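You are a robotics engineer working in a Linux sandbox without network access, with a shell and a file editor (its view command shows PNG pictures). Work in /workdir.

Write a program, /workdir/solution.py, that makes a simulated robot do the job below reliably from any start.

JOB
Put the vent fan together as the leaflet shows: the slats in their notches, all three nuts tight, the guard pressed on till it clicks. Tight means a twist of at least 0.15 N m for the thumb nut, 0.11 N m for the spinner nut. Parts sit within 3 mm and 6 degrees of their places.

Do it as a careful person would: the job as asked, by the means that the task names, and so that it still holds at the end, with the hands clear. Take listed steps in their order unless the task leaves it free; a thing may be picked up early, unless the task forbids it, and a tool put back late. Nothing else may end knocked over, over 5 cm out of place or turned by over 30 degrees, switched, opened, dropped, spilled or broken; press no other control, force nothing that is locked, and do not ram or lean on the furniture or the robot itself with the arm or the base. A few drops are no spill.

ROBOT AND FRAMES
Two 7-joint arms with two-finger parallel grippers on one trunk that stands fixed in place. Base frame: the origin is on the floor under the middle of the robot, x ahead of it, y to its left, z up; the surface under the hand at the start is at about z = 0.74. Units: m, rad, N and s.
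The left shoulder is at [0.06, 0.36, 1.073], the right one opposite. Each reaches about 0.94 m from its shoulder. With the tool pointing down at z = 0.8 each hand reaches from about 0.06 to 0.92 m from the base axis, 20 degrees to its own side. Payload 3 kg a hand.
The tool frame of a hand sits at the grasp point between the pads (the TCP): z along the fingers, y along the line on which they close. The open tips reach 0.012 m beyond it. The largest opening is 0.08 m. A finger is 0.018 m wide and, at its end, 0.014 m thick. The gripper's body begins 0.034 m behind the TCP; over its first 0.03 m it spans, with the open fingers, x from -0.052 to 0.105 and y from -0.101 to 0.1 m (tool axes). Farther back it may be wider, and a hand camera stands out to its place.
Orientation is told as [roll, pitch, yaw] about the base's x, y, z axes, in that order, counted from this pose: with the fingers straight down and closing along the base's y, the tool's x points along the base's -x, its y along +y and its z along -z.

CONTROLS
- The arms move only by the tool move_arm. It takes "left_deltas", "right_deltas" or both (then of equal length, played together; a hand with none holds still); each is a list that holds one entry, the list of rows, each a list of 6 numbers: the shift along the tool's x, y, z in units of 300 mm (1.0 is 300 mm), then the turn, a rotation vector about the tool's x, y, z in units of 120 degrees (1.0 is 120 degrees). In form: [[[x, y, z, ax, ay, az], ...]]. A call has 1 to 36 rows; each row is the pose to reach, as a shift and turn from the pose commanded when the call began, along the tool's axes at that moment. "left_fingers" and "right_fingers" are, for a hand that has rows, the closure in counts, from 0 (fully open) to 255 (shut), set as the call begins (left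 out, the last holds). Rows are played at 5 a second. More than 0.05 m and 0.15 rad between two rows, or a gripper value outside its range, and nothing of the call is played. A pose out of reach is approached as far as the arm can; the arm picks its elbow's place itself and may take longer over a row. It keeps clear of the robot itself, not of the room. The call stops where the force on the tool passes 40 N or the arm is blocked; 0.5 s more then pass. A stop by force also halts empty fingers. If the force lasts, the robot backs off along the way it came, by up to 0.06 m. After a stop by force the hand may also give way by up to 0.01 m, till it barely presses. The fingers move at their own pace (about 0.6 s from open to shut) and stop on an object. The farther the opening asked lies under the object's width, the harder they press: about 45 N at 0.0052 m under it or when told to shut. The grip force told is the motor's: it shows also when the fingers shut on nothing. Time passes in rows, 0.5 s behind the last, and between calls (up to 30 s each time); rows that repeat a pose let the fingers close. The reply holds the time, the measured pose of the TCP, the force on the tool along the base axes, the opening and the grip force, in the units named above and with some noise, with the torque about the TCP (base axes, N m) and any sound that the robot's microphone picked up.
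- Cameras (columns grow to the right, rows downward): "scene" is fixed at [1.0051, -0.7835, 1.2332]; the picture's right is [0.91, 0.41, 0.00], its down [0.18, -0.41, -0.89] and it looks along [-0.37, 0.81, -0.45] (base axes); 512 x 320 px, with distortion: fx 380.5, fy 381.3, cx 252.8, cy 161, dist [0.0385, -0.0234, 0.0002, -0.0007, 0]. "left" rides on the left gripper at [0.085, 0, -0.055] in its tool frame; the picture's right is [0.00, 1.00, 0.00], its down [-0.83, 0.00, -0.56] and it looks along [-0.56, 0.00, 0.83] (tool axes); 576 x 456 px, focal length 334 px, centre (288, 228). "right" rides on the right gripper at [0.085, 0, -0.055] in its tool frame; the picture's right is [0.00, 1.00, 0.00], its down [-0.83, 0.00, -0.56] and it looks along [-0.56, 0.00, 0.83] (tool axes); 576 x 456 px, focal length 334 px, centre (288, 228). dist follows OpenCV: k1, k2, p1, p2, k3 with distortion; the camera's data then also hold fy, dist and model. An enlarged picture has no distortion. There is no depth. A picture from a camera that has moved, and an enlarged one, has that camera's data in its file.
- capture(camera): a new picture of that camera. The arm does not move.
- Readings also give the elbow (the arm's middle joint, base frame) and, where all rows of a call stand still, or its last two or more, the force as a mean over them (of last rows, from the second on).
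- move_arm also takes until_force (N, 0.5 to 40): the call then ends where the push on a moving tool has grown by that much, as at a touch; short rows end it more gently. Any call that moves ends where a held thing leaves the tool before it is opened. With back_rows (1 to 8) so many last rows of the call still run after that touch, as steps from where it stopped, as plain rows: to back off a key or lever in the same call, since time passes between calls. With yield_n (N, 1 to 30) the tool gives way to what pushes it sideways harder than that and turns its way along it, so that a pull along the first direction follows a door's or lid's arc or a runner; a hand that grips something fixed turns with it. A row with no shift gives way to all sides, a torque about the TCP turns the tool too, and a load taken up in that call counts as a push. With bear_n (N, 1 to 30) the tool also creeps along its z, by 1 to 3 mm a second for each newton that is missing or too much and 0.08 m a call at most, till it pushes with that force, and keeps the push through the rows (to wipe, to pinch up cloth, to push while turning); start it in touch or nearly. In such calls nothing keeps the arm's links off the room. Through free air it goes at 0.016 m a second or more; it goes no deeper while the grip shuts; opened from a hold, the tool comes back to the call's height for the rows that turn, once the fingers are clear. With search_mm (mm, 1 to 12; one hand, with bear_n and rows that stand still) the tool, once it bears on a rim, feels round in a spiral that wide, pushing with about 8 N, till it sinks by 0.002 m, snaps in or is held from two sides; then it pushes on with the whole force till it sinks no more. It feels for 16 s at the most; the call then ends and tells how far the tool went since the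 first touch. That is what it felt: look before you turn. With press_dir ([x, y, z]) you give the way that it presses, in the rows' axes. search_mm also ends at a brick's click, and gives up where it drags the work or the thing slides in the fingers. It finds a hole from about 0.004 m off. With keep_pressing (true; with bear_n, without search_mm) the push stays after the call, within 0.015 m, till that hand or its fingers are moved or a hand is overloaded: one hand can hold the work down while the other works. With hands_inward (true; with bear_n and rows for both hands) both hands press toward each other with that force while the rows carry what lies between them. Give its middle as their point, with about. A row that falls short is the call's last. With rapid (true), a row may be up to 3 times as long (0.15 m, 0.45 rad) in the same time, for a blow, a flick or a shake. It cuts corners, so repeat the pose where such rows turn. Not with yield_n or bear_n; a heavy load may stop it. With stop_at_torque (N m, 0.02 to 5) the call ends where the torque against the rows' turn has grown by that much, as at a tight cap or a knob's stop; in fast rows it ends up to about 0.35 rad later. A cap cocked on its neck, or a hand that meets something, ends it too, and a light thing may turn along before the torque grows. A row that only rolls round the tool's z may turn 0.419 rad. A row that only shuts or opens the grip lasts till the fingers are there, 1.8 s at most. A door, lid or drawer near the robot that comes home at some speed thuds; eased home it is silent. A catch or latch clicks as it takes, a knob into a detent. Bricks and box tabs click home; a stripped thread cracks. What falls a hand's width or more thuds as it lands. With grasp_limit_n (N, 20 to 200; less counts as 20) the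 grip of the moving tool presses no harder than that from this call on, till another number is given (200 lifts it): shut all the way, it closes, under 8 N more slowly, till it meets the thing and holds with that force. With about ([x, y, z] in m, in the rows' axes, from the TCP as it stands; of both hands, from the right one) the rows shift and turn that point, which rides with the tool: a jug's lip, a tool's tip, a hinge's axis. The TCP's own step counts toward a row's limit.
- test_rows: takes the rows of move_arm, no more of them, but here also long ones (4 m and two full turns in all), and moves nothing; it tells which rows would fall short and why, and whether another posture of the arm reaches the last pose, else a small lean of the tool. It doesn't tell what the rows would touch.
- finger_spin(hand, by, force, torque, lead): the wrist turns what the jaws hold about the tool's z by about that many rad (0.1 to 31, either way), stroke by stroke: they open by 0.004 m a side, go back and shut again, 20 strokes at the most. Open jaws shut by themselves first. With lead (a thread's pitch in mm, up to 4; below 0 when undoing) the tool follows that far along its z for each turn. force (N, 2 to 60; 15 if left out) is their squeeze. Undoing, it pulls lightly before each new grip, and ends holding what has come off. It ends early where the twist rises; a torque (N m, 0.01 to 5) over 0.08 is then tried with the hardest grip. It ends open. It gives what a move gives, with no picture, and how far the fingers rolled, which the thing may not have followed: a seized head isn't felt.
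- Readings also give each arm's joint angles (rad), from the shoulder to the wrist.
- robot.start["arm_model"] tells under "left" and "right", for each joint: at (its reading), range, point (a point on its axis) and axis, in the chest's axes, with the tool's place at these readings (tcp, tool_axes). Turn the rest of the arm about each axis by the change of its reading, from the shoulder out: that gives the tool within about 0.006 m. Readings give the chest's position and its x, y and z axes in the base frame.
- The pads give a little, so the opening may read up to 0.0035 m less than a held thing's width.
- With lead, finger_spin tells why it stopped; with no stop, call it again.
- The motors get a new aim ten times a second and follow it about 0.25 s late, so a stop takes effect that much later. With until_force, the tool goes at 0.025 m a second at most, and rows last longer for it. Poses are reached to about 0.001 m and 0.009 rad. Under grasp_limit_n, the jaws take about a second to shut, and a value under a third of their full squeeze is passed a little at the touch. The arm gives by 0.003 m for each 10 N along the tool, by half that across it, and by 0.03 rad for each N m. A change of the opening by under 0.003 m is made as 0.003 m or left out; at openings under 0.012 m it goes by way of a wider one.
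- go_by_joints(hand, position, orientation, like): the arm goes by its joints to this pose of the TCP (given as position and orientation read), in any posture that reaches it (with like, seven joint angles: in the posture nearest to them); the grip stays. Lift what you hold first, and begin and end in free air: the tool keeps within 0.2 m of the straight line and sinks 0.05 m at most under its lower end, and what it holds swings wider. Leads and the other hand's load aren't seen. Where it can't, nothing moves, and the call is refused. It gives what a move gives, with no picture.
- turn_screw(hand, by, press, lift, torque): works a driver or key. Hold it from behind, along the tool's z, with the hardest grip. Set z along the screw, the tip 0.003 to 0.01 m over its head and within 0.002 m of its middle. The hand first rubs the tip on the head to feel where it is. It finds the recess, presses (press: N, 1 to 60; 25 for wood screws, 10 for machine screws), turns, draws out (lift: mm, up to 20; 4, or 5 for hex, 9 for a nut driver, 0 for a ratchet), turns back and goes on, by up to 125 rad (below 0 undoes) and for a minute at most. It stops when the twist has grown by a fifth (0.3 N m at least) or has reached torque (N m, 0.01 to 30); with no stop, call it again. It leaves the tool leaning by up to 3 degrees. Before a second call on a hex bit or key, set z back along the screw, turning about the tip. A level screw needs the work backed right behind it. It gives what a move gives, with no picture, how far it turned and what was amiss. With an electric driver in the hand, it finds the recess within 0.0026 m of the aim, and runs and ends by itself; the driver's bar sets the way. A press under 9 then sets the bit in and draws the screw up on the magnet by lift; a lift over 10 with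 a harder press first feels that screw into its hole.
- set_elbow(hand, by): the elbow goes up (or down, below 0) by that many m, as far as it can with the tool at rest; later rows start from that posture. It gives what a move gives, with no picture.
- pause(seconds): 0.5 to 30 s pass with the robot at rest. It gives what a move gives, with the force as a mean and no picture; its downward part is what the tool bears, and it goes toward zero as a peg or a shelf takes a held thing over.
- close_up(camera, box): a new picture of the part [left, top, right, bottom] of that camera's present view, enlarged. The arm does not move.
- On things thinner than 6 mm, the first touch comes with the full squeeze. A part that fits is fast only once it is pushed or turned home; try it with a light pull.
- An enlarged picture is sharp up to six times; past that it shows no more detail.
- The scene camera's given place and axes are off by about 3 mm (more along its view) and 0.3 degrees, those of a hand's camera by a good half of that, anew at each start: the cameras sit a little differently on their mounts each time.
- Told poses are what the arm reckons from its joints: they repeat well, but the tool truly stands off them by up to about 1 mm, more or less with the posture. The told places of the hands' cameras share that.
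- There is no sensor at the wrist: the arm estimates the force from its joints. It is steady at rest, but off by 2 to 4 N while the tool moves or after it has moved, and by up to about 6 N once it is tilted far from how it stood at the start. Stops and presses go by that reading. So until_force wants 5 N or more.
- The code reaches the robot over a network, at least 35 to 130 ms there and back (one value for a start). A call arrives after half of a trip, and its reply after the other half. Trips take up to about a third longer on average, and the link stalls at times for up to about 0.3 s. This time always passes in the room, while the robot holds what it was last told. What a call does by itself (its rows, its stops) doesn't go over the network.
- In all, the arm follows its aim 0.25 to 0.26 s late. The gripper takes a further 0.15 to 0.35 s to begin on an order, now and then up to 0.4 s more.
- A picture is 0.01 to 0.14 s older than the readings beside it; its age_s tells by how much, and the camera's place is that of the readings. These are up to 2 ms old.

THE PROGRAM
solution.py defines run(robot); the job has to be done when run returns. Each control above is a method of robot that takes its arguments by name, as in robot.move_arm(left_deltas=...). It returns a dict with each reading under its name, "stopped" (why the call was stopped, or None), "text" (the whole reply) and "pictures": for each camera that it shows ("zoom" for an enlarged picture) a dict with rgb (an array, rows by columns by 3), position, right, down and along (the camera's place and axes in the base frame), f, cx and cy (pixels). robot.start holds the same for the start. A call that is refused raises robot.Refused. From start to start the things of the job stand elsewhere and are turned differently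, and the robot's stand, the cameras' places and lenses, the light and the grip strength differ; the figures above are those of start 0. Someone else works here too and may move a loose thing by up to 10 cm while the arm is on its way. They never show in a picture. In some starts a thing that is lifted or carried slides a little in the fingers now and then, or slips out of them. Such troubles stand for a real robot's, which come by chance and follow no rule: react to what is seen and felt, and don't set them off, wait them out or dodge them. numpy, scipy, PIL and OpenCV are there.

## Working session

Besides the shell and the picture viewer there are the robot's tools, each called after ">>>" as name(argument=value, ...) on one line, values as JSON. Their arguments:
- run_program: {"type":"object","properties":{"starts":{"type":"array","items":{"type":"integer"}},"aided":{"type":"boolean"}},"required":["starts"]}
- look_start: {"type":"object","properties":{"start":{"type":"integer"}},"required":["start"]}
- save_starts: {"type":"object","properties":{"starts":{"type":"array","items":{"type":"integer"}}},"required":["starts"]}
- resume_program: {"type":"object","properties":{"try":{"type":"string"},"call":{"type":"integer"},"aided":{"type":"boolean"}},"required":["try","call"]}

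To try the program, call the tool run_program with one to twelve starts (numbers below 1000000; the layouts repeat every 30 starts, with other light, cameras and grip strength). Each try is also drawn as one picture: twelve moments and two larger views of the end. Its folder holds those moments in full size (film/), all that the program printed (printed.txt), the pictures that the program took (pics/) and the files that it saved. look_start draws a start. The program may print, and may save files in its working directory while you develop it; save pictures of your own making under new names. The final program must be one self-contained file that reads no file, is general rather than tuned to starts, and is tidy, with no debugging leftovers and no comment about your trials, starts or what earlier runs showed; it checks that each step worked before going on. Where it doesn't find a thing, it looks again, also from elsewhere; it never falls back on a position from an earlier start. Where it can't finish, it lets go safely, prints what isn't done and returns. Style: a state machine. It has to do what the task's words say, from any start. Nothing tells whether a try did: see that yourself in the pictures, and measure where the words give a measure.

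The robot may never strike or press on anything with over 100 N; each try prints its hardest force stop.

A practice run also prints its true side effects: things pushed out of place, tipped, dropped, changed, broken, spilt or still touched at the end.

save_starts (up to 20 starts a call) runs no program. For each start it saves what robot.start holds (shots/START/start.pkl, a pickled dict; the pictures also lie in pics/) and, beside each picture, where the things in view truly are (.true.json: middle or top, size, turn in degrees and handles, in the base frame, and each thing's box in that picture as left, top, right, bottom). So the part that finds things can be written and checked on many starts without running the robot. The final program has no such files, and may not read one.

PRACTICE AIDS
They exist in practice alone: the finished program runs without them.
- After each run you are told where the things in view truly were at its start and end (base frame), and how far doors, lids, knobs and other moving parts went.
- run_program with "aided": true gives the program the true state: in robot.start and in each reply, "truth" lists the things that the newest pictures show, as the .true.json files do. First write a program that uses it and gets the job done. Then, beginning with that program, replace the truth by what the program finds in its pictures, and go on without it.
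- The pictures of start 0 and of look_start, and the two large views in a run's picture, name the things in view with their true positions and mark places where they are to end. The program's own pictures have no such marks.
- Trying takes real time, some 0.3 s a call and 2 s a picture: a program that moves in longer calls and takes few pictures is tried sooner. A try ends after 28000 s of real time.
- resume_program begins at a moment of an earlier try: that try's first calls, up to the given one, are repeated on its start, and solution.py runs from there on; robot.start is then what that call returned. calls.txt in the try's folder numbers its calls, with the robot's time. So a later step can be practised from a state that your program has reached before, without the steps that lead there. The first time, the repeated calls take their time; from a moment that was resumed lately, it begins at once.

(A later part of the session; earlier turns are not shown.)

>>> run_program(starts=[0,1,2,3,4,13], aided=true)

```text
start 0: the program ran to its end; ended at 194 s after 131 calls; force stops 0; side effects: none; picture: runs/020_start0/film.png
truly, at the start (base frame, m): louvre frame middle [0.644, -0.014, 0.755], turned 90.0 degrees; louvre slat middle [0.711, 0.174, 0.749], turned -178.0 degrees; louvre slat middle [0.71, 0.229, 0.749], turned -178.0 degrees; louvre slat middle [0.708, 0.284, 0.749], turned -178.0 degrees; louvre slat middle [0.707, 0.339, 0.749], turned -178.0 degrees; motor housing middle [0.592, -0.295, 0.78], turned 90.0 degrees; fan wheel middle [0.559, 0.321, 0.755], turned 92.0 degrees; thumb nut middle [0.725, -0.37, 0.752], turned 90.0 degrees; thumb nut middle [0.725, -0.3, 0.752], turned 90.0 degrees; spinner nut middle [0.725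, -0.225, 0.753], turned 90.0 degrees; finger guard middle [0.563, 0.193, 0.765], turned 92.0 degrees; fan leaflet middle [0.372, -0.037, 0.873], turned 89.0 degrees; fan housing tray middle [0.64, -0.295, 0.747], turned 90.0 degrees; slat tray middle [0.641, 0.255, 0.747], turned 92.0 degrees
truly, at the end (base frame, m): louvre frame middle [0.602, -0.027, 0.755], turned 45.0 degrees; louvre slat middle [0.712, 0.174, 0.749], turned -177.0 degrees; louvre slat middle [0.71, 0.229, 0.749], turned -178.0 degrees; louvre slat middle [0.708, 0.284, 0.749], turned -178.0 degrees; louvre slat middle [0.707, 0.339, 0.749], turned -178.0 degrees; motor housing middle [0.592, -0.295, 0.78], turned 90.0 degrees; fan wheel middle [0.559, 0.321, 0.755], turned 92.0 degrees; thumb nut middle [0.725, -0.37, 0.752], turned 90.0 degrees; thumb nut middle [0.725, -0.3, 0.752], turned 90.0 degrees; spinner nut middle [0.725, -0.225, 0.753], turned 90.0 degrees; finger guard middle [0.563, 0.193, 0.765], turned 92.0 degrees; slat tray middle [0.641, 0.255, 0.747], turned 92.0 degrees; fan housing tray middle [0.64, -0.295, 0.747], turned 90.0 degrees; fan leaflet middle [0.372, -0.037, 0.873], turned 89.0 degrees
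slats: the slat has slid in the fingers
slats: the slat has slid in the fingers
slats: the slat has slid in the fingers
slats: the slat has slid in the fingers
slats: the slat has slid in the fingers
Not done: slats and what follows.

start 1: the program ran to its end; ended at 198 s after 136 calls; force stops 0; side effects: none; picture: runs/020_start1/film.png
truly, at the start (base frame, m): louvre frame middle [0.667, 0.037, 0.755], turned 96.0 degrees; louvre slat middle [0.758, 0.202, 0.749], turned 180.0 degrees; louvre slat middle [0.758, 0.257, 0.749], turned 180.0 degrees; louvre slat middle [0.758, 0.312, 0.749], turned 180.0 degrees; louvre slat middle [0.758, 0.367, 0.749], turned 180.0 degrees; motor housing middle [0.642, -0.245, 0.78], turned 90.0 degrees; fan wheel middle [0.61, 0.353, 0.755], turned 90.0 degrees; thumb nut middle [0.775, -0.32, 0.752], turned 90.0 degrees; thumb nut middle [0.775, -0.25, 0.752], turned 90.0 degrees; spinner nut middle [0.775, -0.175, 0.753], turned 90.0 degrees; finger guard middle [0.61, 0.225, 0.765], turned 90.0 degrees; fan leaflet middle [0.428, 0.026, 0.873], turned 90.0 degrees; fan housing tray middle [0.69, -0.245, 0.747], turned 90.0 degrees; slat tray middle [0.69, 0.285, 0.747], turned 90.0 degrees
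truly, at the end (base frame, m): louvre frame middle [0.662, 0.017, 0.755], turned 46.0 degrees; louvre slat middle [0.759, 0.202, 0.749], turned 179.0 degrees; louvre slat middle [0.758, 0.257, 0.749], turned 180.0 degrees; louvre slat middle [0.758, 0.312, 0.749], turned 180.0 degrees; louvre slat middle [0.758, 0.367, 0.749], turned 180.0 degrees; motor housing middle [0.642, -0.245, 0.78], turned 90.0 degrees; fan wheel middle [0.61, 0.353, 0.755], turned 90.0 degrees; thumb nut middle [0.775, -0.32, 0.752], turned 90.0 degrees; thumb nut middle [0.775, -0.25, 0.752], turned 90.0 degrees; spinner nut middle [0.775, -0.175, 0.753], turned 90.0 degrees; finger guard middle [0.61, 0.225, 0.765], turned 90.0 degrees; slat tray middle [0.69, 0.285, 0.747], turned 90.0 degrees; fan housing tray middle [0.69, -0.245, 0.747], turned 90.0 degrees; fan leaflet middle [0.428, 0.026, 0.873], turned 90.0 degrees
slats: the slat has slid in the fingers
slats: the slat has slid in the fingers
slats: the slat has slid in the fingers
slats: the slat has slid in the fingers
slats: the slat has slid in the fingers
Not done: slats and what follows.

start 2: the program crashed; ended at 55 s after 38 calls; force stops 0; side effects: none; picture: runs/020_start2/film.png
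truly, at the start (base frame, m): louvre frame middle [0.61, 0.02, 0.755], turned 90.0 degrees; louvre slat middle [0.657, 0.194, 0.749], turned 175.0 degrees; louvre slat middle [0.661, 0.249, 0.749], turned 175.0 degrees; louvre slat middle [0.666, 0.304, 0.749], turned 175.0 degrees; louvre slat middle [0.67, 0.359, 0.749], turned 175.0 degrees; motor housing middle [0.542, -0.245, 0.78], turned 90.0 degrees; fan wheel middle [0.522, 0.357, 0.755], turned 85.0 degrees; thumb nut middle [0.675, -0.32, 0.752], turned 90.0 degrees; thumb nut middle [0.675, -0.25, 0.752], turned 90.0 degrees; spinner nut middle [0.675, -0.175, 0.753], turned 90.0 degrees; finger guard middle [0.511, 0.229, 0.765], turned 85.0 degrees; slat tray middle [0.596, 0.282, 0.747], turned 85.0 degrees; fan housing tray middle [0.59, -0.245, 0.747], turned 90.0 degrees; fan leaflet middle [0.309, -0.007, 0.873], turned 90.0 degrees
truly, at the end (base frame, m): louvre frame middle [0.538, 0.01, 0.755], turned 45.0 degrees; louvre slat middle [0.634, 0.14, 0.756], turned 148.0 degrees; louvre slat middle [0.661, 0.249, 0.749], turned 175.0 degrees; louvre slat middle [0.666, 0.304, 0.749], turned 175.0 degrees; louvre slat middle [0.67, 0.359, 0.749], turned 175.0 degrees; motor housing middle [0.542, -0.245, 0.78], turned 90.0 degrees; thumb nut middle [0.675, -0.32, 0.752], turned 90.0 degrees; thumb nut middle [0.675, -0.25, 0.752], turned 90.0 degrees; spinner nut middle [0.675, -0.175, 0.753], turned 90.0 degrees; finger guard middle [0.511, 0.229, 0.765], turned 85.0 degrees; slat tray middle [0.596, 0.282, 0.747], turned 85.0 degrees; fan leaflet middle [0.309, -0.007, 0.873], turned 90.0 degrees; fan housing tray middle [0.59, -0.245, 0.747], turned 90.0 degrees
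slats: the slat has slid in the fingers
Traceback (most recent call last):
  File "solution.py", line 1119, in run
    state = getattr(job, state)()
  File "solution.py", line 1182, in g
    _log('==', name); return f(self, *a, **k)
                             ~^^^^^^^^^^^^^^^
  File "solution.py", line 993, in slats
    view = self.bring(arm, raised(self.seat(empty[0]), 18 * MM), TABLE + 55 * MM)
  File "solution.py", line 836, in bring
    return self.inspect(arm)
           ~~~~~~~~~~~~^^^^^
  File "solution.py", line 848, in inspect
    raise Setback(f"the {load.part.name} has slid in the fingers")
<run_path>.Setback: the slat has slid in the fingers

During handling of the above exception, another exception occurred:

Traceback (most recent call last):
  File "solution.py", line 1176, in run
    try: _run(_Logged(robot))
         ~~~~^^^^^^^^^^^^^^^^
  File "solution.py", line 1123, in run
    job.recover()
    ~~~~~~~~~~~^^
  File "solution.py", line 877, in recover
    arm.travel(raised(origin, 15 * MM), height=max(arm.pose[2, 3] + 15 * MM, origin[2, 3] + 50 * MM))
    ~~~~~~~~~~^^^^^^^^^^^^^^^^^^^^^^^^^^^^^^^^^^^^^^^^^^^^^^^^^^^^^^^^^^^^^^^^^^^^^^^^^^^^^^^^^^^^^^^
  File "solution.py", line 635, in travel
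    self.go(*corners, target, opening=opening)
    ~~~~~~~^^^^^^^^^^^^^^^^^^^^^^^^^^^^^^^^^^^
  File "solution.py", line 629, in go
    self.follow([pose for start, end in zip(ends, targets) for pose in self.line(start, end, stride)], opening)
    ~~~~~~~~~~~^^^^^^^^^^^^^^^^^^^^^^^^^^^^^^^^^^^^^^^^^^^^^^^^^^^^^^^^^^^^^^^^^^^^^^^^^^^^^^^^^^^^^^^^^^^^^^^^
  File "solution.py", line 622, in follow
    raise Setback(f"the {self.side} arm was stopped: {reply['stopped']}")
<run_path>.Setback: the left arm was stopped: stopped in row 17 (left hand): the held thing left the tool; the commanded pose is now the measured one

start 3: the program ran to its end; ended at 200 s after 133 calls; force stops 0; side effects: none; picture: runs/020_start3/film.png
truly, at the start (base frame, m): louvre frame middle [0.536, -0.001, 0.755], turned -5.0 degrees; louvre slat middle [0.664, 0.211, 0.749], turned 178.0 degrees; louvre slat middle [0.666, 0.266, 0.749], turned 178.0 degrees; louvre slat middle [0.667, 0.321, 0.749], turned 178.0 degrees; louvre slat middle [0.669, 0.376, 0.749], turned 178.0 degrees; motor housing middle [0.533, -0.255, 0.78], turned 93.0 degrees; fan wheel middle [0.52, 0.365, 0.755], turned 88.0 degrees; thumb nut middle [0.669, -0.323, 0.752], turned 93.0 degrees; thumb nut middle [0.666, -0.253, 0.752], turned 93.0 degrees; spinner nut middle [0.662, -0.178, 0.753], turned 93.0 degrees; finger guard middle [0.517, 0.237, 0.765], turned 88.0 degrees; slat tray middle [0.598, 0.295, 0.747], turned 88.0 degrees; fan housing tray middle [0.581, -0.253, 0.747], turned 93.0 degrees; fan leaflet middle [0.315, 0.056, 0.873], turned 90.0 degrees
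truly, at the end (base frame, m): louvre frame middle [0.545, 0.02, 0.755], turned 45.0 degrees; louvre slat middle [0.666, 0.212, 0.749], turned 178.0 degrees; louvre slat middle [0.666, 0.266, 0.749], turned 178.0 degrees; louvre slat middle [0.667, 0.321, 0.749], turned 178.0 degrees; louvre slat middle [0.669, 0.376, 0.749], turned 178.0 degrees; motor housing middle [0.533, -0.255, 0.78], turned 93.0 degrees; fan wheel middle [0.52, 0.365, 0.755], turned 88.0 degrees; thumb nut middle [0.669, -0.323, 0.752], turned 93.0 degrees; thumb nut middle [0.666, -0.253, 0.752], turned 93.0 degrees; spinner nut middle [0.662, -0.178, 0.753], turned 93.0 degrees; finger guard middle [0.517, 0.237, 0.765], turned 88.0 degrees; slat tray middle [0.598, 0.295, 0.747], turned 88.0 degrees; fan housing tray middle [0.581, -0.253, 0.747], turned 93.0 degrees; fan leaflet middle [0.315, 0.056, 0.873], turned 90.0 degrees
slats: the slat has slid in the fingers
slats: the slat has slid in the fingers
slats: the slat has slid in the fingers
slats: the slat has slid in the fingers
slats: the slat has slid in the fingers
Not done: slats and what follows.

start 4: the program ran to its end; ended at 260 s after 183 calls; force stops 0; side effects: none; picture: runs/020_start4/film.png
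truly, at the start (base frame, m): louvre frame middle [0.592, -0.058, 0.755], turned 102.0 degrees; louvre slat middle [0.662, 0.115, 0.749], turned 178.0 degrees; louvre slat middle [0.664, 0.17, 0.749], turned 178.0 degrees; louvre slat middle [0.666, 0.225, 0.749], turned 178.0 degrees; louvre slat middle [0.668, 0.28, 0.749], turned 178.0 degrees; motor housing middle [0.532, -0.378, 0.78], turned 92.0 degrees; fan wheel middle [0.519, 0.271, 0.755], turned 88.0 degrees; thumb nut middle [0.668, -0.447, 0.752], turned 92.0 degrees; thumb nut middle [0.665, -0.378, 0.752], turned 92.0 degrees; spinner nut middle [0.662, -0.303, 0.753], turned 92.0 degrees; finger guard middle [0.515, 0.143, 0.765], turned 88.0 degrees; fan housing tray middle [0.58, -0.376, 0.747], turned 92.0 degrees; fan leaflet middle [0.318, -0.09, 0.873], turned 91.0 degrees; slat tray middle [0.597, 0.2, 0.747], turned 88.0 degrees
truly, at the end (base frame, m): louvre frame middle [0.549, -0.086, 0.755], turned 46.0 degrees; louvre slat middle [0.579, -0.115, 0.751], turned 46.0 degrees; louvre slat middle [0.559, -0.096, 0.751], turned 46.0 degrees; louvre slat middle [0.667, 0.224, 0.749], turned 177.0 degrees; louvre slat middle [0.668, 0.28, 0.749], turned 178.0 degrees; motor housing middle [0.532, -0.378, 0.78], turned 92.0 degrees; fan wheel middle [0.519, 0.271, 0.755], turned 88.0 degrees; thumb nut middle [0.668, -0.447, 0.752], turned 92.0 degrees; thumb nut middle [0.665, -0.378, 0.752], turned 92.0 degrees; spinner nut middle [0.662, -0.303, 0.753], turned 92.0 degrees; finger guard middle [0.515, 0.143, 0.765], turned 88.0 degrees; slat tray middle [0.597, 0.2, 0.747], turned 88.0 degrees; fan housing tray middle [0.58, -0.376, 0.747], turned 92.0 degrees; fan leaflet middle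 [0.318, -0.09, 0.873], turned 91.0 degrees
slats: the slat has slid in the fingers
slats: the slat has slid in the fingers
slats: the slat has slid in the fingers
slats: the slat has slid in the fingers
slats: the slat has slid in the fingers
Not done: slats and what follows.

start 13: the program ran to its end; ended at 199 s after 134 calls; force stops 0; side effects: none; picture: runs/020_start13/film.png
truly, at the start (base frame, m): louvre frame middle [0.685, -0.075, 0.755], turned 84.0 degrees; louvre slat middle [0.832, 0.174, 0.749], turned -176.0 degrees; louvre slat middle [0.828, 0.229, 0.749], turned -176.0 degrees; louvre slat middle [0.824, 0.283, 0.749], turned -176.0 degrees; louvre slat middle [0.82, 0.338, 0.749], turned -176.0 degrees; motor housing middle [0.679, -0.319, 0.78], turned 91.0 degrees; fan wheel middle [0.674, 0.313, 0.755], turned 94.0 degrees; thumb nut middle [0.814, -0.391, 0.752], turned 91.0 degrees; thumb nut middle [0.812, -0.321, 0.752], turned 91.0 degrees; spinner nut middle [0.811, -0.246, 0.753], turned 91.0 degrees; finger guard middle [0.683, 0.185, 0.765], turned 94.0 degrees; fan leaflet middle [0.461, -0.022, 0.873], turned 90.0 degrees; fan housing tray middle [0.727, -0.317, 0.747], turned 91.0 degrees
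truly, at the end (base frame, m): louvre frame middle [0.694, -0.037, 0.755], turned 45.0 degrees; louvre slat middle [0.832, 0.174, 0.749], turned -176.0 degrees; louvre slat middle [0.828, 0.229, 0.749], turned -176.0 degrees; louvre slat middle [0.824, 0.283, 0.749], turned -176.0 degrees; louvre slat middle [0.82, 0.338, 0.749], turned -176.0 degrees; motor housing middle [0.679, -0.319, 0.78], turned 91.0 degrees; fan wheel middle [0.674, 0.313, 0.755], turned 94.0 degrees; thumb nut middle [0.814, -0.391, 0.752], turned 91.0 degrees; thumb nut middle [0.812, -0.321, 0.752], turned 91.0 degrees; spinner nut middle [0.811, -0.246, 0.753], turned 91.0 degrees; finger guard middle [0.683, 0.185, 0.765], turned 94.0 degrees; slat tray middle [0.758, 0.251, 0.747], turned 94.0 degrees; fan housing tray middle [0.727, -0.317, 0.747], turned 91.0 degrees; fan leaflet middle [0.461, -0.022, 0.873], turned 90.0 degrees
slats: the slat has slid in the fingers
slats: the slat has slid in the fingers
slats: the slat has slid in the fingers
slats: the slat has slid in the fingers
slats: the slat has slid in the fingers
Not done: slats and what follows.
```

```bash
cd /workdir; sed -n '/== slats/,$p' runs/020_start0/log.txt | grep -v "TRUTH \(fan\|motor\|thumb\|spinner\|finger\|slat tray\)" | cut -c1-210 | head -52; echo; grep -v "TRUTH \(fan\|motor\|thumb\|spinner\|finger\|slat tray\)" runs/020_start2/log.txt | grep -B9 -A4 ">>>" | cut -c1-250
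```

```text
== slats
#9 move_a R t=10.4 n=7  p=[501.1, -420.5, 1030.6] o=[0.1, 0.0, 0.0] F=[0.1, 3.4, -1.1] Tz=0.12 ey=-0.38 op=79.9 g=0.0 
#10 move_a L t=12.8 n=9  p=[594.2, -14.0, 980.3] o=[0.0, 0.1, 0.0] F=[-1.7, -0.2, -2.4] Tz=-0.09 ey=0.28 op=79.9 g=0.1 
#11 PIC 5 {'camera': 'left'}
   fit FRAME v=[5] 644.0 -13.1 740.1 0.0 -0.0 0.0 q=1.00 moved=[-1.   0.9  0. ]
   fit FRAME v=[5] 644.0 -13.1 740.1 0.0 0.0 0.0 q=1.00 moved=[-0.  0.  0.]
== slide_frame
#12 move_a L t=16.7 n=16 {'left_fingers': 147} p=[713.8, -13.8, 821.5] o=[0.2, 0.0, -90.3] F=[-1.6, 1.3, -0.2] Tz=-0.11 ey=0.27 op=34.3 g=0.0 
#13 PIC 6 {'camera': 'left'}
   fit FRAME v=[6] 644.9 -12.8 740.4 -0.0 -0.0 0.1 q=0.81 moved=[1.  0.2 0.3]
#14 move_a L t=17.8 n=2  p=[714.2, -12.4, 816.1] o=[0.2, 0.0, -89.7] F=[-0.8, -0.4, 0.3] Tz=0.0 ey=0.27 op=34.3 g=0.1 
#15 move_a L t=18.8 n=2  p=[714.0, -12.7, 816.1] o=[-0.2, -0.2, -89.7] F=[-1.2, -0.1, 0.2] Tz=0.06 ey=0.27 op=34.3 g=0.0 
#16 move_a L t=22.2 n=14 {'until_force': 7} p=[715.1, -12.6, 762.0] o=[0.2, 0.0, -90.2] F=[-1.5, 0.2, 0.9] Tz=0.05 ey=0.26 op=34.3 g=0.0 
#17 move_a L t=23.3 n=1 {'left_fingers': 255} p=[714.9, -13.0, 762.3] o=[0.3, 0.0, -90.2] F=[-0.7, 0.6, 0.4] Tz=0.0 ey=0.26 op=20.8 g=45.1 
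      TRUTH louvre frame [0.645, -0.014, 0.755] 90.0 0 [0.74, 0.77]
#18 move_a L t=26.9 n=15  p=[651.8, -74.8, 762.3] o=[-0.2, 0.1, -135.0] F=[-1.5, 2.0, -0.3] Tz=0.01 ey=0.25 op=20.8 g=45.0 
      TRUTH louvre frame [0.602, -0.027, 0.755] 45.0 0 [0.74, 0.771]
#19 move_a L t=27.9 n=1 {'left_fingers': 147} p=[651.7, -75.0, 762.4] o=[-0.2, 0.1, -135.0] F=[-2.5, 0.6, -0.3] Tz=-0.01 ey=0.25 op=33.8 g=0.0 
      TRUTH louvre frame [0.602, -0.027, 0.755] 45.0 0 [0.74, 0.77]
== slats
#20 move_a L t=32.7 n=21  p=[568.8, -33.0, 965.9] o=[-0.2, 0.1, -21.3] F=[0.1, -0.9, -1.6] Tz=-0.03 ey=0.28 op=33.8 g=0.0 
#21 move_a L t=34.1 n=4  p=[553.9, -25.5, 980.1] o=[0.1, 0.2, 0.1] F=[0.0, -0.1, -1.5] Tz=-0.09 ey=0.28 op=33.8 g=0.1 
#22 PIC 7 {'camera': 'left'}
   fit FRAME v=[7] 601.2 -26.4 740.4 -0.0 0.0 -44.4 q=0.99 moved=[-1.5 -0.7  0.3]
   fit FRAME v=[7] 601.2 -26.4 740.4 -0.0 0.0 -44.5 q=0.99 moved=[-0. -0.  0.]
   fit SLAT v=[7] 625.0 -49.1 746.9 1.2 -0.7 -135.0 q=0.53 moved=[ 0.9 -0.3  0.6]
   fit SLAT v=[7] 604.8 -29.5 745.5 0.9 0.6 -133.9 q=0.31 moved=[ 0.8 -0.2 -0.8]
   fit SLAT v=[7] 584.3 -9.0 745.6 1.2 0.6 -134.8 q=0.27 moved=[ 0.2  0.6 -0.7]
   fit SLAT v=[7] 564.4 9.8 747.9 0.1 -0.7 -134.0 q=0.39 moved=[ 0.3 -0.2  1.5]
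#23 move_a L t=36.9 n=10  p=[589.0, 258.5, 1030.1] o=[-0.1, 0.0, -0.1] F=[-1.5, 1.0, -1.7] Tz=0.13 ey=0.34 op=33.8 g=0.2 
#24 PIC 8 {'camera': 'left'}
   find SLAT v=8 [711.8 166.2 744.0 -0.0 0.0 1.9 q=1.00] [710.1 221.2 744.0 0.0 0.0 1.8 q=1.00] [706.5 331.4 744.0 0.0 0.0 1.8 q=1.00] [708.2 276.3 744.0 0.0 0.0 1.8 q=1.00]
#25 move_a L t=39.8 n=8 {'left_fingers': 191} p=[712.0, 165.8, 874.2] o=[0.2, 0.0, 1.8] F=[-0.5, 0.7, -0.2] Tz=0.09 ey=0.32 op=19.7 g=0.1 
#26 PIC 9 {'camera': 'left'}
   fit SLAT v=[9] 711.9 165.9 744.0 0.0 0.0 1.9 q=1.00 moved=[ 0.1 -0.3  0. ]
#27 move_a L t=41.3 n=4  p=[712.4, 165.8, 775.5] o=[-0.2, 0.0, 1.9] F=[-0.1, 0.5, -0.3] Tz=-0.01 ey=0.31 op=19.7 g=0.0 
#28 PIC 10 {'camera': 'left'}
   fit SLAT v=[10] 711.8 165.9 745.4 0.0 0.0 1.7 q=0.90 moved=[-0.1 -0.   1.4]
   fit SLAT v=[9, 10] 711.7 165.8 745.4 0.0 0.0 1.8 q=0.93 moved=[-0.2 -0.   1.3]
#29 move_a L t=42.4 n=2  p=[711.4, 165.2, 776.4] o=[-0.2, 0.0, 1.9] F=[-2.0, 0.0, -1.5] Tz=-0.01 ey=0.31 op=19.7 g=0.1 
#30 move_a L t=43.4 n=2  p=[711.5, 166.4, 776.4] o=[0.2, -0.2, 1.6] F=[-1.2, 0.7, -0.6] Tz=-0.07 ey=0.31 op=19.7 g=0.2 
#31 move_a L t=44.4 n=2  p=[711.9, 165.4, 776.6] o=[0.0, 0.3, 1.7] F=[-0.5, -0.5, -0.3] Tz=-0.03 ey=0.31 op=19.7 g=0.0 
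#32 move_a L t=45.8 n=4 {'until_force': 7} p=[711.7, 166.1, 761.8] o=[0.3, -0.1, 2.2] F=[-2.4, 0.9, 0.4] Tz=0.1 ey=0.31 op=19.7 g=0.1 
#33 move_a L t=46.9 n=1 {'left_fingers': 255} p=[711.6, 165.8, 761.9] o=[-0.1, -0.3, 2.1] F=[-0.3, 2.4, -1.1] Tz=0.02 ey=0.31 op=6.7 g=45.5 
      TRUTH louvre slat [0.711, 0.175, 0.749] -178.0 0 [0.744, 0.754]
#34 PIC 11 {'camera': 'left'}
   fit SLAT v=[11] 711.3 165.8 745.4 0.0 0.0 2.0 q=0.89 moved=[-0.4  0.   0. ]
#35 move_a L t=51.8 n=21  p=[627.8, -37.3, 811.4] o=[-0.2, -0.2, -127.0] F=[0.8, -0.6, -1.5] Tz=0.06 ey=0.28 op=6.7 g=44.9 
      TRUTH louvre slat [0.635, -0.043, 0.798] 53.0 0 [0.793, 0.803]
#36 move_a L t=53.0 n=3  p=[623.9, -48.9, 781.0] o=[-0.2, -0.3, -134.2] F=[-2.1, 0.3, -1.0] Tz=0.09 ey=0.28 op=6.7 g=44.6 
      TRUTH louvre slat [0.63, -0.056, 0.768] 46.0 0 [0.763, 0.773]
#37 PIC 12 {'camera': 'left'}

#34 PIC 11 {'camera': 'left'}
   fit SLAT v=[11] 655.9 185.5 745.0 0.0 -0.0 -5.2 q=0.94 moved=[-0.2  0.1  0. ]
#35 move_a L t=50.5 n=21  p=[559.4, -14.2, 812.1] o=[0.1, -0.3, -134.9] F=[0.2, 1.5, -1.4] Tz=0.04 ey=0.30 op=6.7 g=31.8 
      TRUTH louvre slat [0.566, -0.021, 0.799] 45.0 0 [0.794, 0.804]
#36 move_a L t=51.5 n=2  p=[559.5, -12.6, 781.8] o=[0.1, -0.3, -134.9] F=[-1.9, 0.5, -0.7] Tz=0.07 ey=0.30 op=6.7 g=31.8 
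      TRUTH louvre slat [0.566, -0.019, 0.769] 45.0 0 [0.764, 0.773]
#37 PIC 12 {'camera': 'left'}
   fit SLAT v=[12] 560.4 -12.1 764.9 0.0 -0.1 -135.1 q=0.91 moved=[0.7 0.3 0. ]
   fit SLAT v=[12] 560.9 -11.1 766.7 -1.7 0.6 -134.9 q=0.94 moved=[1.1 1.3 1.8]
>>> slats: the slat has slid in the fingers
#38 move_a L t=55.2 n=21  p=[640.8, 152.3, 811.9] o=[0.1, 0.0, -26.6] F=[-0.6, -1.0, -3.4] Tz=0.02 ey=0.32 op=0.0 g=23.6 ['stopped in row 17 (left hand): the held thing left the tool; the commanded pose is now the measured one']
      TRUTH louvre slat [0.634, 0.14, 0.756] 147.0 16 [0.74, 0.772]
Traceback (most recent call last):
  File "solution.py", line 1119, in run
```

```bash
cd /workdir && ls && wc -l src/* dev/* && cat build.sh && cat src/p1_geometry.py src/p2_shapes.py
```

```text
__pycache__
build.sh
dev
mont.py
pics
runs
shots
solution.py
src
start0
  146 src/p1_geometry.py
  151 src/p2_shapes.py
  239 src/p3_vision.py
  131 src/p4_arm.py
  218 src/p5_bench.py
  242 src/p6_job.py
   55 dev/base.py
   28 dev/c1.py
   20 dev/c2.py
    9 dev/c3.py
    8 dev/c4.py
   37 dev/e1.py
   34 dev/e10.py
   26 dev/e11.py
   37 dev/e12.py
   48 dev/e2.py
   55 dev/e3.py
   20 dev/e4.py
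   22 dev/e5.py
   23 dev/e6.py
   56 dev/e7.py
   10 dev/e8.py
   12 dev/e9.py
   58 dev/hook.py
   22 dev/lay.py
   77 dev/lib.py
   13 dev/mounts.pkl
   14 dev/t1.py
   37 dev/t2.py
   20 dev/t3.py
   42 dev/tk.py
    6 dev/v1.py
    6 dev/v2.py
    6 dev/v3.py
   10 dev/x1.py
 1938 total
#!/bin/bash
# build.sh final | dev [extra.py]
cd /workdir
if [ "$1" = final ]; then cat src/p[0-9]*.py > solution.py; else cat src/p[0-9]*.py $2 dev/hook.py > solution.py; fi
python -m py_compile solution.py && wc -l solution.py
from collections import Counter
from dataclasses import dataclass

import cv2
import numpy as np
from scipy.spatial.transform import Rotation

MM = 0.001
DEG = np.pi / 180


# ---------------------------------------------------------------- geometry

def pose_of(place=(0, 0, 0), axes=np.eye(3)):
    pose = np.eye(4)
    pose[:3, :3], pose[:3, 3] = axes, place
    return pose


def spin(vector):
    return Rotation.from_rotvec(vector).as_matrix()


def upright(x, y, z, yaw=0.0):
    return pose_of((x, y, z), spin([0, 0, yaw]))


def raised(pose, rise):
    return pose_of((0, 0, rise)) @ pose


def at_height(pose, z):
    return raised(pose, z - pose[2, 3])


def carry(pose, points):
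    return np.asarray(points, float) @ pose[:3, :3].T + pose[:3, 3]


def inverse(pose):
    return np.linalg.inv(pose)


def yaw_of(pose):
    return np.arctan2(pose[1, 0], pose[0, 0])


def tilt_of(pose):
    return np.arccos(np.clip(pose[2, 2], -1, 1))


def levelled(pose):
    return upright(*pose[:3, 3], yaw_of(pose))


def wrap(angle, period=2 * np.pi):
    return (angle + period / 2) % period - period / 2


def apart(one, other):
    """The level distance between two poses."""
    return np.linalg.norm(one[:2, 3] - other[:2, 3])


def gap(one, other):
    """The distance and the angle between two poses."""
    turn = Rotation.from_matrix(one[:3, :3].T @ other[:3, :3]).magnitude()
    return np.linalg.norm(one[:3, 3] - other[:3, 3]), turn


def ring(radius, z, count=12):
    turn = np.linspace(0, 2 * np.pi, count, endpoint=False)
    return np.c_[radius * np.cos(turn), radius * np.sin(turn), np.full(count, z)]


class Shape:
    """A thing's model, given in mm: its sharp edges, its solid bodies and some coloured spots.

    period is the turn after which it looks the same (0 for a round thing).
    """

    def __init__(self, spacing, period=2 * np.pi):
        self.spacing, self.period = spacing, period
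        self.points, self.tangents = np.zeros((0, 3)), np.zeros((0, 3))
        self.groups = np.zeros(0, int)
        self.posts, self.boxes, self.tubes, self.spots = [], [], [], []

    def _add(self, points, tangents):
        self.groups = np.r_[self.groups, np.full(len(points), self.groups.max(initial=-1) + 1)]
        self.points = np.vstack([self.points, points * MM])
        self.tangents = np.vstack([self.tangents, np.broadcast_to(tangents, points.shape)])

    def line(self, start, end):
        start, end = np.array(start, float), np.array(end, float)
        length = np.linalg.norm(end - start)
        count = max(2, round(length / self.spacing))
        self._add(start + np.outer((np.arange(count) + 0.5) / count, end - start), (end - start) / length)

    def rectangle(self, x0, x1, y0, y1, z):
        corners = [(x0, y0, z), (x1, y0, z), (x1, y1, z), (x0, y1, z)]
        for i in range(4):
            self.line(corners[i - 1], corners[i])

    def circle(self, radius, z, x=0.0, y=0.0):
        unit = ring(1, 0, max(16, round(2 * np.pi * radius / self.spacing)))
        self._add(radius * unit + (x, y, z), np.cross((0, 0, 1), unit))

    def post(self, radius, z0, z1):
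        """An upright cylinder about the origin, seen by its two flanks."""
        self.posts.append((radius * MM, np.arange(z0, z1, self.spacing) * MM))

    def box(self, x0, x1, y0, y1, z0, z1):
        self.boxes.append(np.sort([[x0, y0, z0], [x1, y1, z1]], axis=0) * MM)

    def tube(self, outer, z0, z1, inner=0.0, x=0.0, y=0.0):
        self.tubes.append(np.array([outer, inner, z0, z1, x, y]) * MM)

    def paint(self, colour, points):
        self.spots.append((colour, np.array(points, float) * MM))

    def outline(self, eye):
        """Points on the edges as the eye sees them, and the edges' directions there."""
        points, tangents = [self.points], [self.tangents]
        aside = np.cross((0, 0, 1), eye) / np.linalg.norm(eye[:2])
        for radius, heights in self.posts:
            for side in (-1, 1):
                points.append(side * radius * aside + np.outer(heights, (0, 0, 1)))
                tangents.append(np.tile((0, 0, 1), (len(heights), 1)))
        return np.vstack(points), np.vstack(tangents)

    def hides(self, eye, points, grow):
        """Which of the points the bodies, grown by a margin, hide from the eye (all in the thing's axes)."""
        rays = points - eye
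        rays[np.abs(rays) < 1e-9] = 1e-9
        hidden = np.zeros(len(points), bool)
        for low, high in self.boxes:
            ends = np.sort([(low - grow - eye) / rays, (high + grow - eye) / rays], axis=0)
            hidden |= np.maximum(ends[0].max(1), 0) < np.minimum(ends[1].min(1), 1)
        for outer, inner, z0, z1, x, y in self.tubes:
            ends = np.sort([(z0 - grow - eye[2]) / rays[:, 2], (z1 + grow - eye[2]) / rays[:, 2]], axis=0)
            first, last = np.maximum(ends[0], 0), np.minimum(ends[1], 1)
            start, flat = eye[:2] - (x, y), rays[:, :2]
            nearest = np.clip(-(flat @ start) / (flat ** 2).sum(1), first, last)
            reach = [np.linalg.norm(start + flat * t[:, None], axis=1) for t in (nearest, first, last)]
            hidden |= (first < last) & (reach[0] < outer + grow) & (np.maximum(*reach[1:]) > inner - grow)
        return hidden


# ---------------------------------------------------------------- the things
# A part's origin is the middle of its underside. A hand's axes are the base's when it points down at yaw 0.

TABLE, TRAY_FLOOR, TRAY_RIM = 0.74, 0.744, 0.754
NOTCHES = (32, 4, -24, -52)
STUD = 66
LEAFLET_SLOPE = 1.75


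def finger_shape(opening):
    shape = Shape(0.5)
    for side in (-1, 1):
        pad = side * opening / MM / 2
        shape.box(-9, 9, pad, pad + side * 14, -9, 6)
        shape.box(-10.5, 10.5, pad + side * 8, pad + side * 22, 4, 14)
        shape.box(-11, 11, pad + side * 10, pad + side * 28, 14, 40)
    return shape


def pad_shape():
    """The edges of the fully open fingers' pads."""
    shape = Shape(0.5)
    for side in (-1, 1):
        for x, z in ((-8.8, -8.77), (-8.8, 6.12), (8.8, 6.14)):
            shape.line((x, side * 42, z), (x, side * 47.5, z))
        shape.line((-8.8, side * 49.44, -7), (-8.8, side * 49.44, 5))
    return shape


def frame_shape():
    """x points to the label."""
    shape = Shape(2.0)
    shape.rectangle(-80, 80, -80, 80, 16)
    shape.rectangle(63.7, 75.5, -30, 30, 16.35)
    for side in (-1, 1):
        shape.line((side * 58.5, -54, 16), (side * 58.5, 54, 16))
        for x in NOTCHES:
            shape.line((x + 6, side * 56, 16), (x + 22, side * 56, 16))
            shape.line((x - 3, side * 65.3, 16), (x + 3, side * 65.3, 16))
        shape.box(side * 58.5, side * 80, -80, 80, 0, 16)
        shape.box(-80, 80, side * 65.5, side * 80, 0, 16)
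        shape.tube(2.5, 16, 30, x=side * STUD, y=-side * STUD)
    shape.paint("white", [(x, y, 16) for x in (-70, -35, 0, 35) for y in (-73, 73)] + [(-70, 0, 16)])
    shape.paint("red", [(x, y, 16) for x in (66, 70, 73) for y in (-27, -15, 0, 15, 27)])
    return shape


def stud_shape():
    """A stud above the housing's plate."""
    shape = Shape(0.4, 0)
    shape.post(2.45, 2.5, 9)
    return shape


def slat_shape():
    """x runs along the ridge, y to the flap's free edge."""
    shape = Shape(1.5)
    shape.rectangle(-55, 55, -3.8, 3.8, 9)
    shape.line((-55, 22.2, 1.5), (55, 22.2, 1.5))
    for side in (-1, 1):
        shape.line((side * 55, 6, 1.5), (side * 55, 22, 1.5))
    shape.box(-55, 55, -3.8, 3.8, 0, 9)
    shape.box(-55, 55, 0, 22, 0, 1.5)
    shape.box(-64, 64, -2.7, 2.7, 2, 7)
    shape.paint("grey", [(x, y, z) for x in (-48, -24, 0, 24, 48) for y, z in ((0, 9), (17, 1.5))])
    return shape


def tube_shape(lift=0, period=0):
    """The housing's round parts, with the motor and its shaft."""
    shape = Shape(2.0, period)
    for radius, z in ((55.5, 66), (52, 66), (19.1, 40.5), (2, 72)):
        shape.circle(radius, lift + z)
    shape.box(-77, 77, -77, 77, lift, lift + 4)
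    shape.tube(55.5, lift, lift + 66, inner=52)
    shape.tube(21, lift, lift + 39)
    shape.tube(3, lift, lift + 71)
    shape.paint("white", [(x * a, y * b, lift + 4) for x, y in ((70, 40), (40, 70)) for a in (-1, 1) for b in (-1, 1)])
    return shape


def housing_shape():
    """Without its holes, which alone tell its corners apart."""
    shape = tube_shape(0, np.pi / 2)
    shape.rectangle(-77.1, 77.1, -77.1, 77.1, 4)
    return shape


def holes_shape():
    shape = Shape(1.0, np.pi)
    for side in (-1, 1):
        shape.circle(3.75, 4, x=side * STUD, y=-side * STUD)
    return shape


def case_shape():
    """The frame with the housing on it."""
    shape = tube_shape(16, np.pi / 2)
    shape.rectangle(-80, 80, -80, 80, 16)
    return shape


def nut_shape():
    shape = Shape(1.0, 0)
    shape.circle(11.4, 16.7)
    shape.circle(3.4, 17)
    shape.circle(11.4, 5)
    shape.tube(11.4, 5, 16.7)
    shape.paint("black", ring(7, 16.7, 8))
    return shape


def wheel_shape():
    shape = Shape(1.5, 0)
    shape.circle(15.85, 21.6)
    shape.circle(3.55, 21.3)
    shape.tube(15.8, 0, 21.3)
    shape.tube(48, 0, 14)
    shape.paint("teal", ring(10, 21.6, 8))
    return shape


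def spinner_shape():
    shape = Shape(1.0, 0)
    shape.circle(10, 16.8)
    shape.circle(11.7, 13)
    shape.circle(11.6, 2)
    shape.tube(11.6, 2, 13)
    shape.tube(10, 0, 16.8)
    shape.paint("orange", ring(7, 16.8, 8))
    return shape


def guard_shape():
    shape = Shape(2.0, 0)
    shape.circle(60, 11.3)
    shape.circle(50.7, 11.3)
    shape.circle(15.9, 41.6)
    shape.circle(60, 0)
    shape.tube(60, 0, 11.3, inner=56)
    shape.tube(15.9, 28, 41.6)
    shape.paint("white", ring(55, 11.3))
    shape.paint("white", ring(9, 41.6, 6))
    return shape


PADS, FRAME, BARE_STUD, SLAT = pad_shape(), frame_shape(), stud_shape(), slat_shape()
TUBE, HOUSING, HOLES, CASE = tube_shape(), housing_shape(), holes_shape(), case_shape()
NUT, WHEEL, SPINNER, GUARD = nut_shape(), wheel_shape(), spinner_shape(), guard_shape()
```

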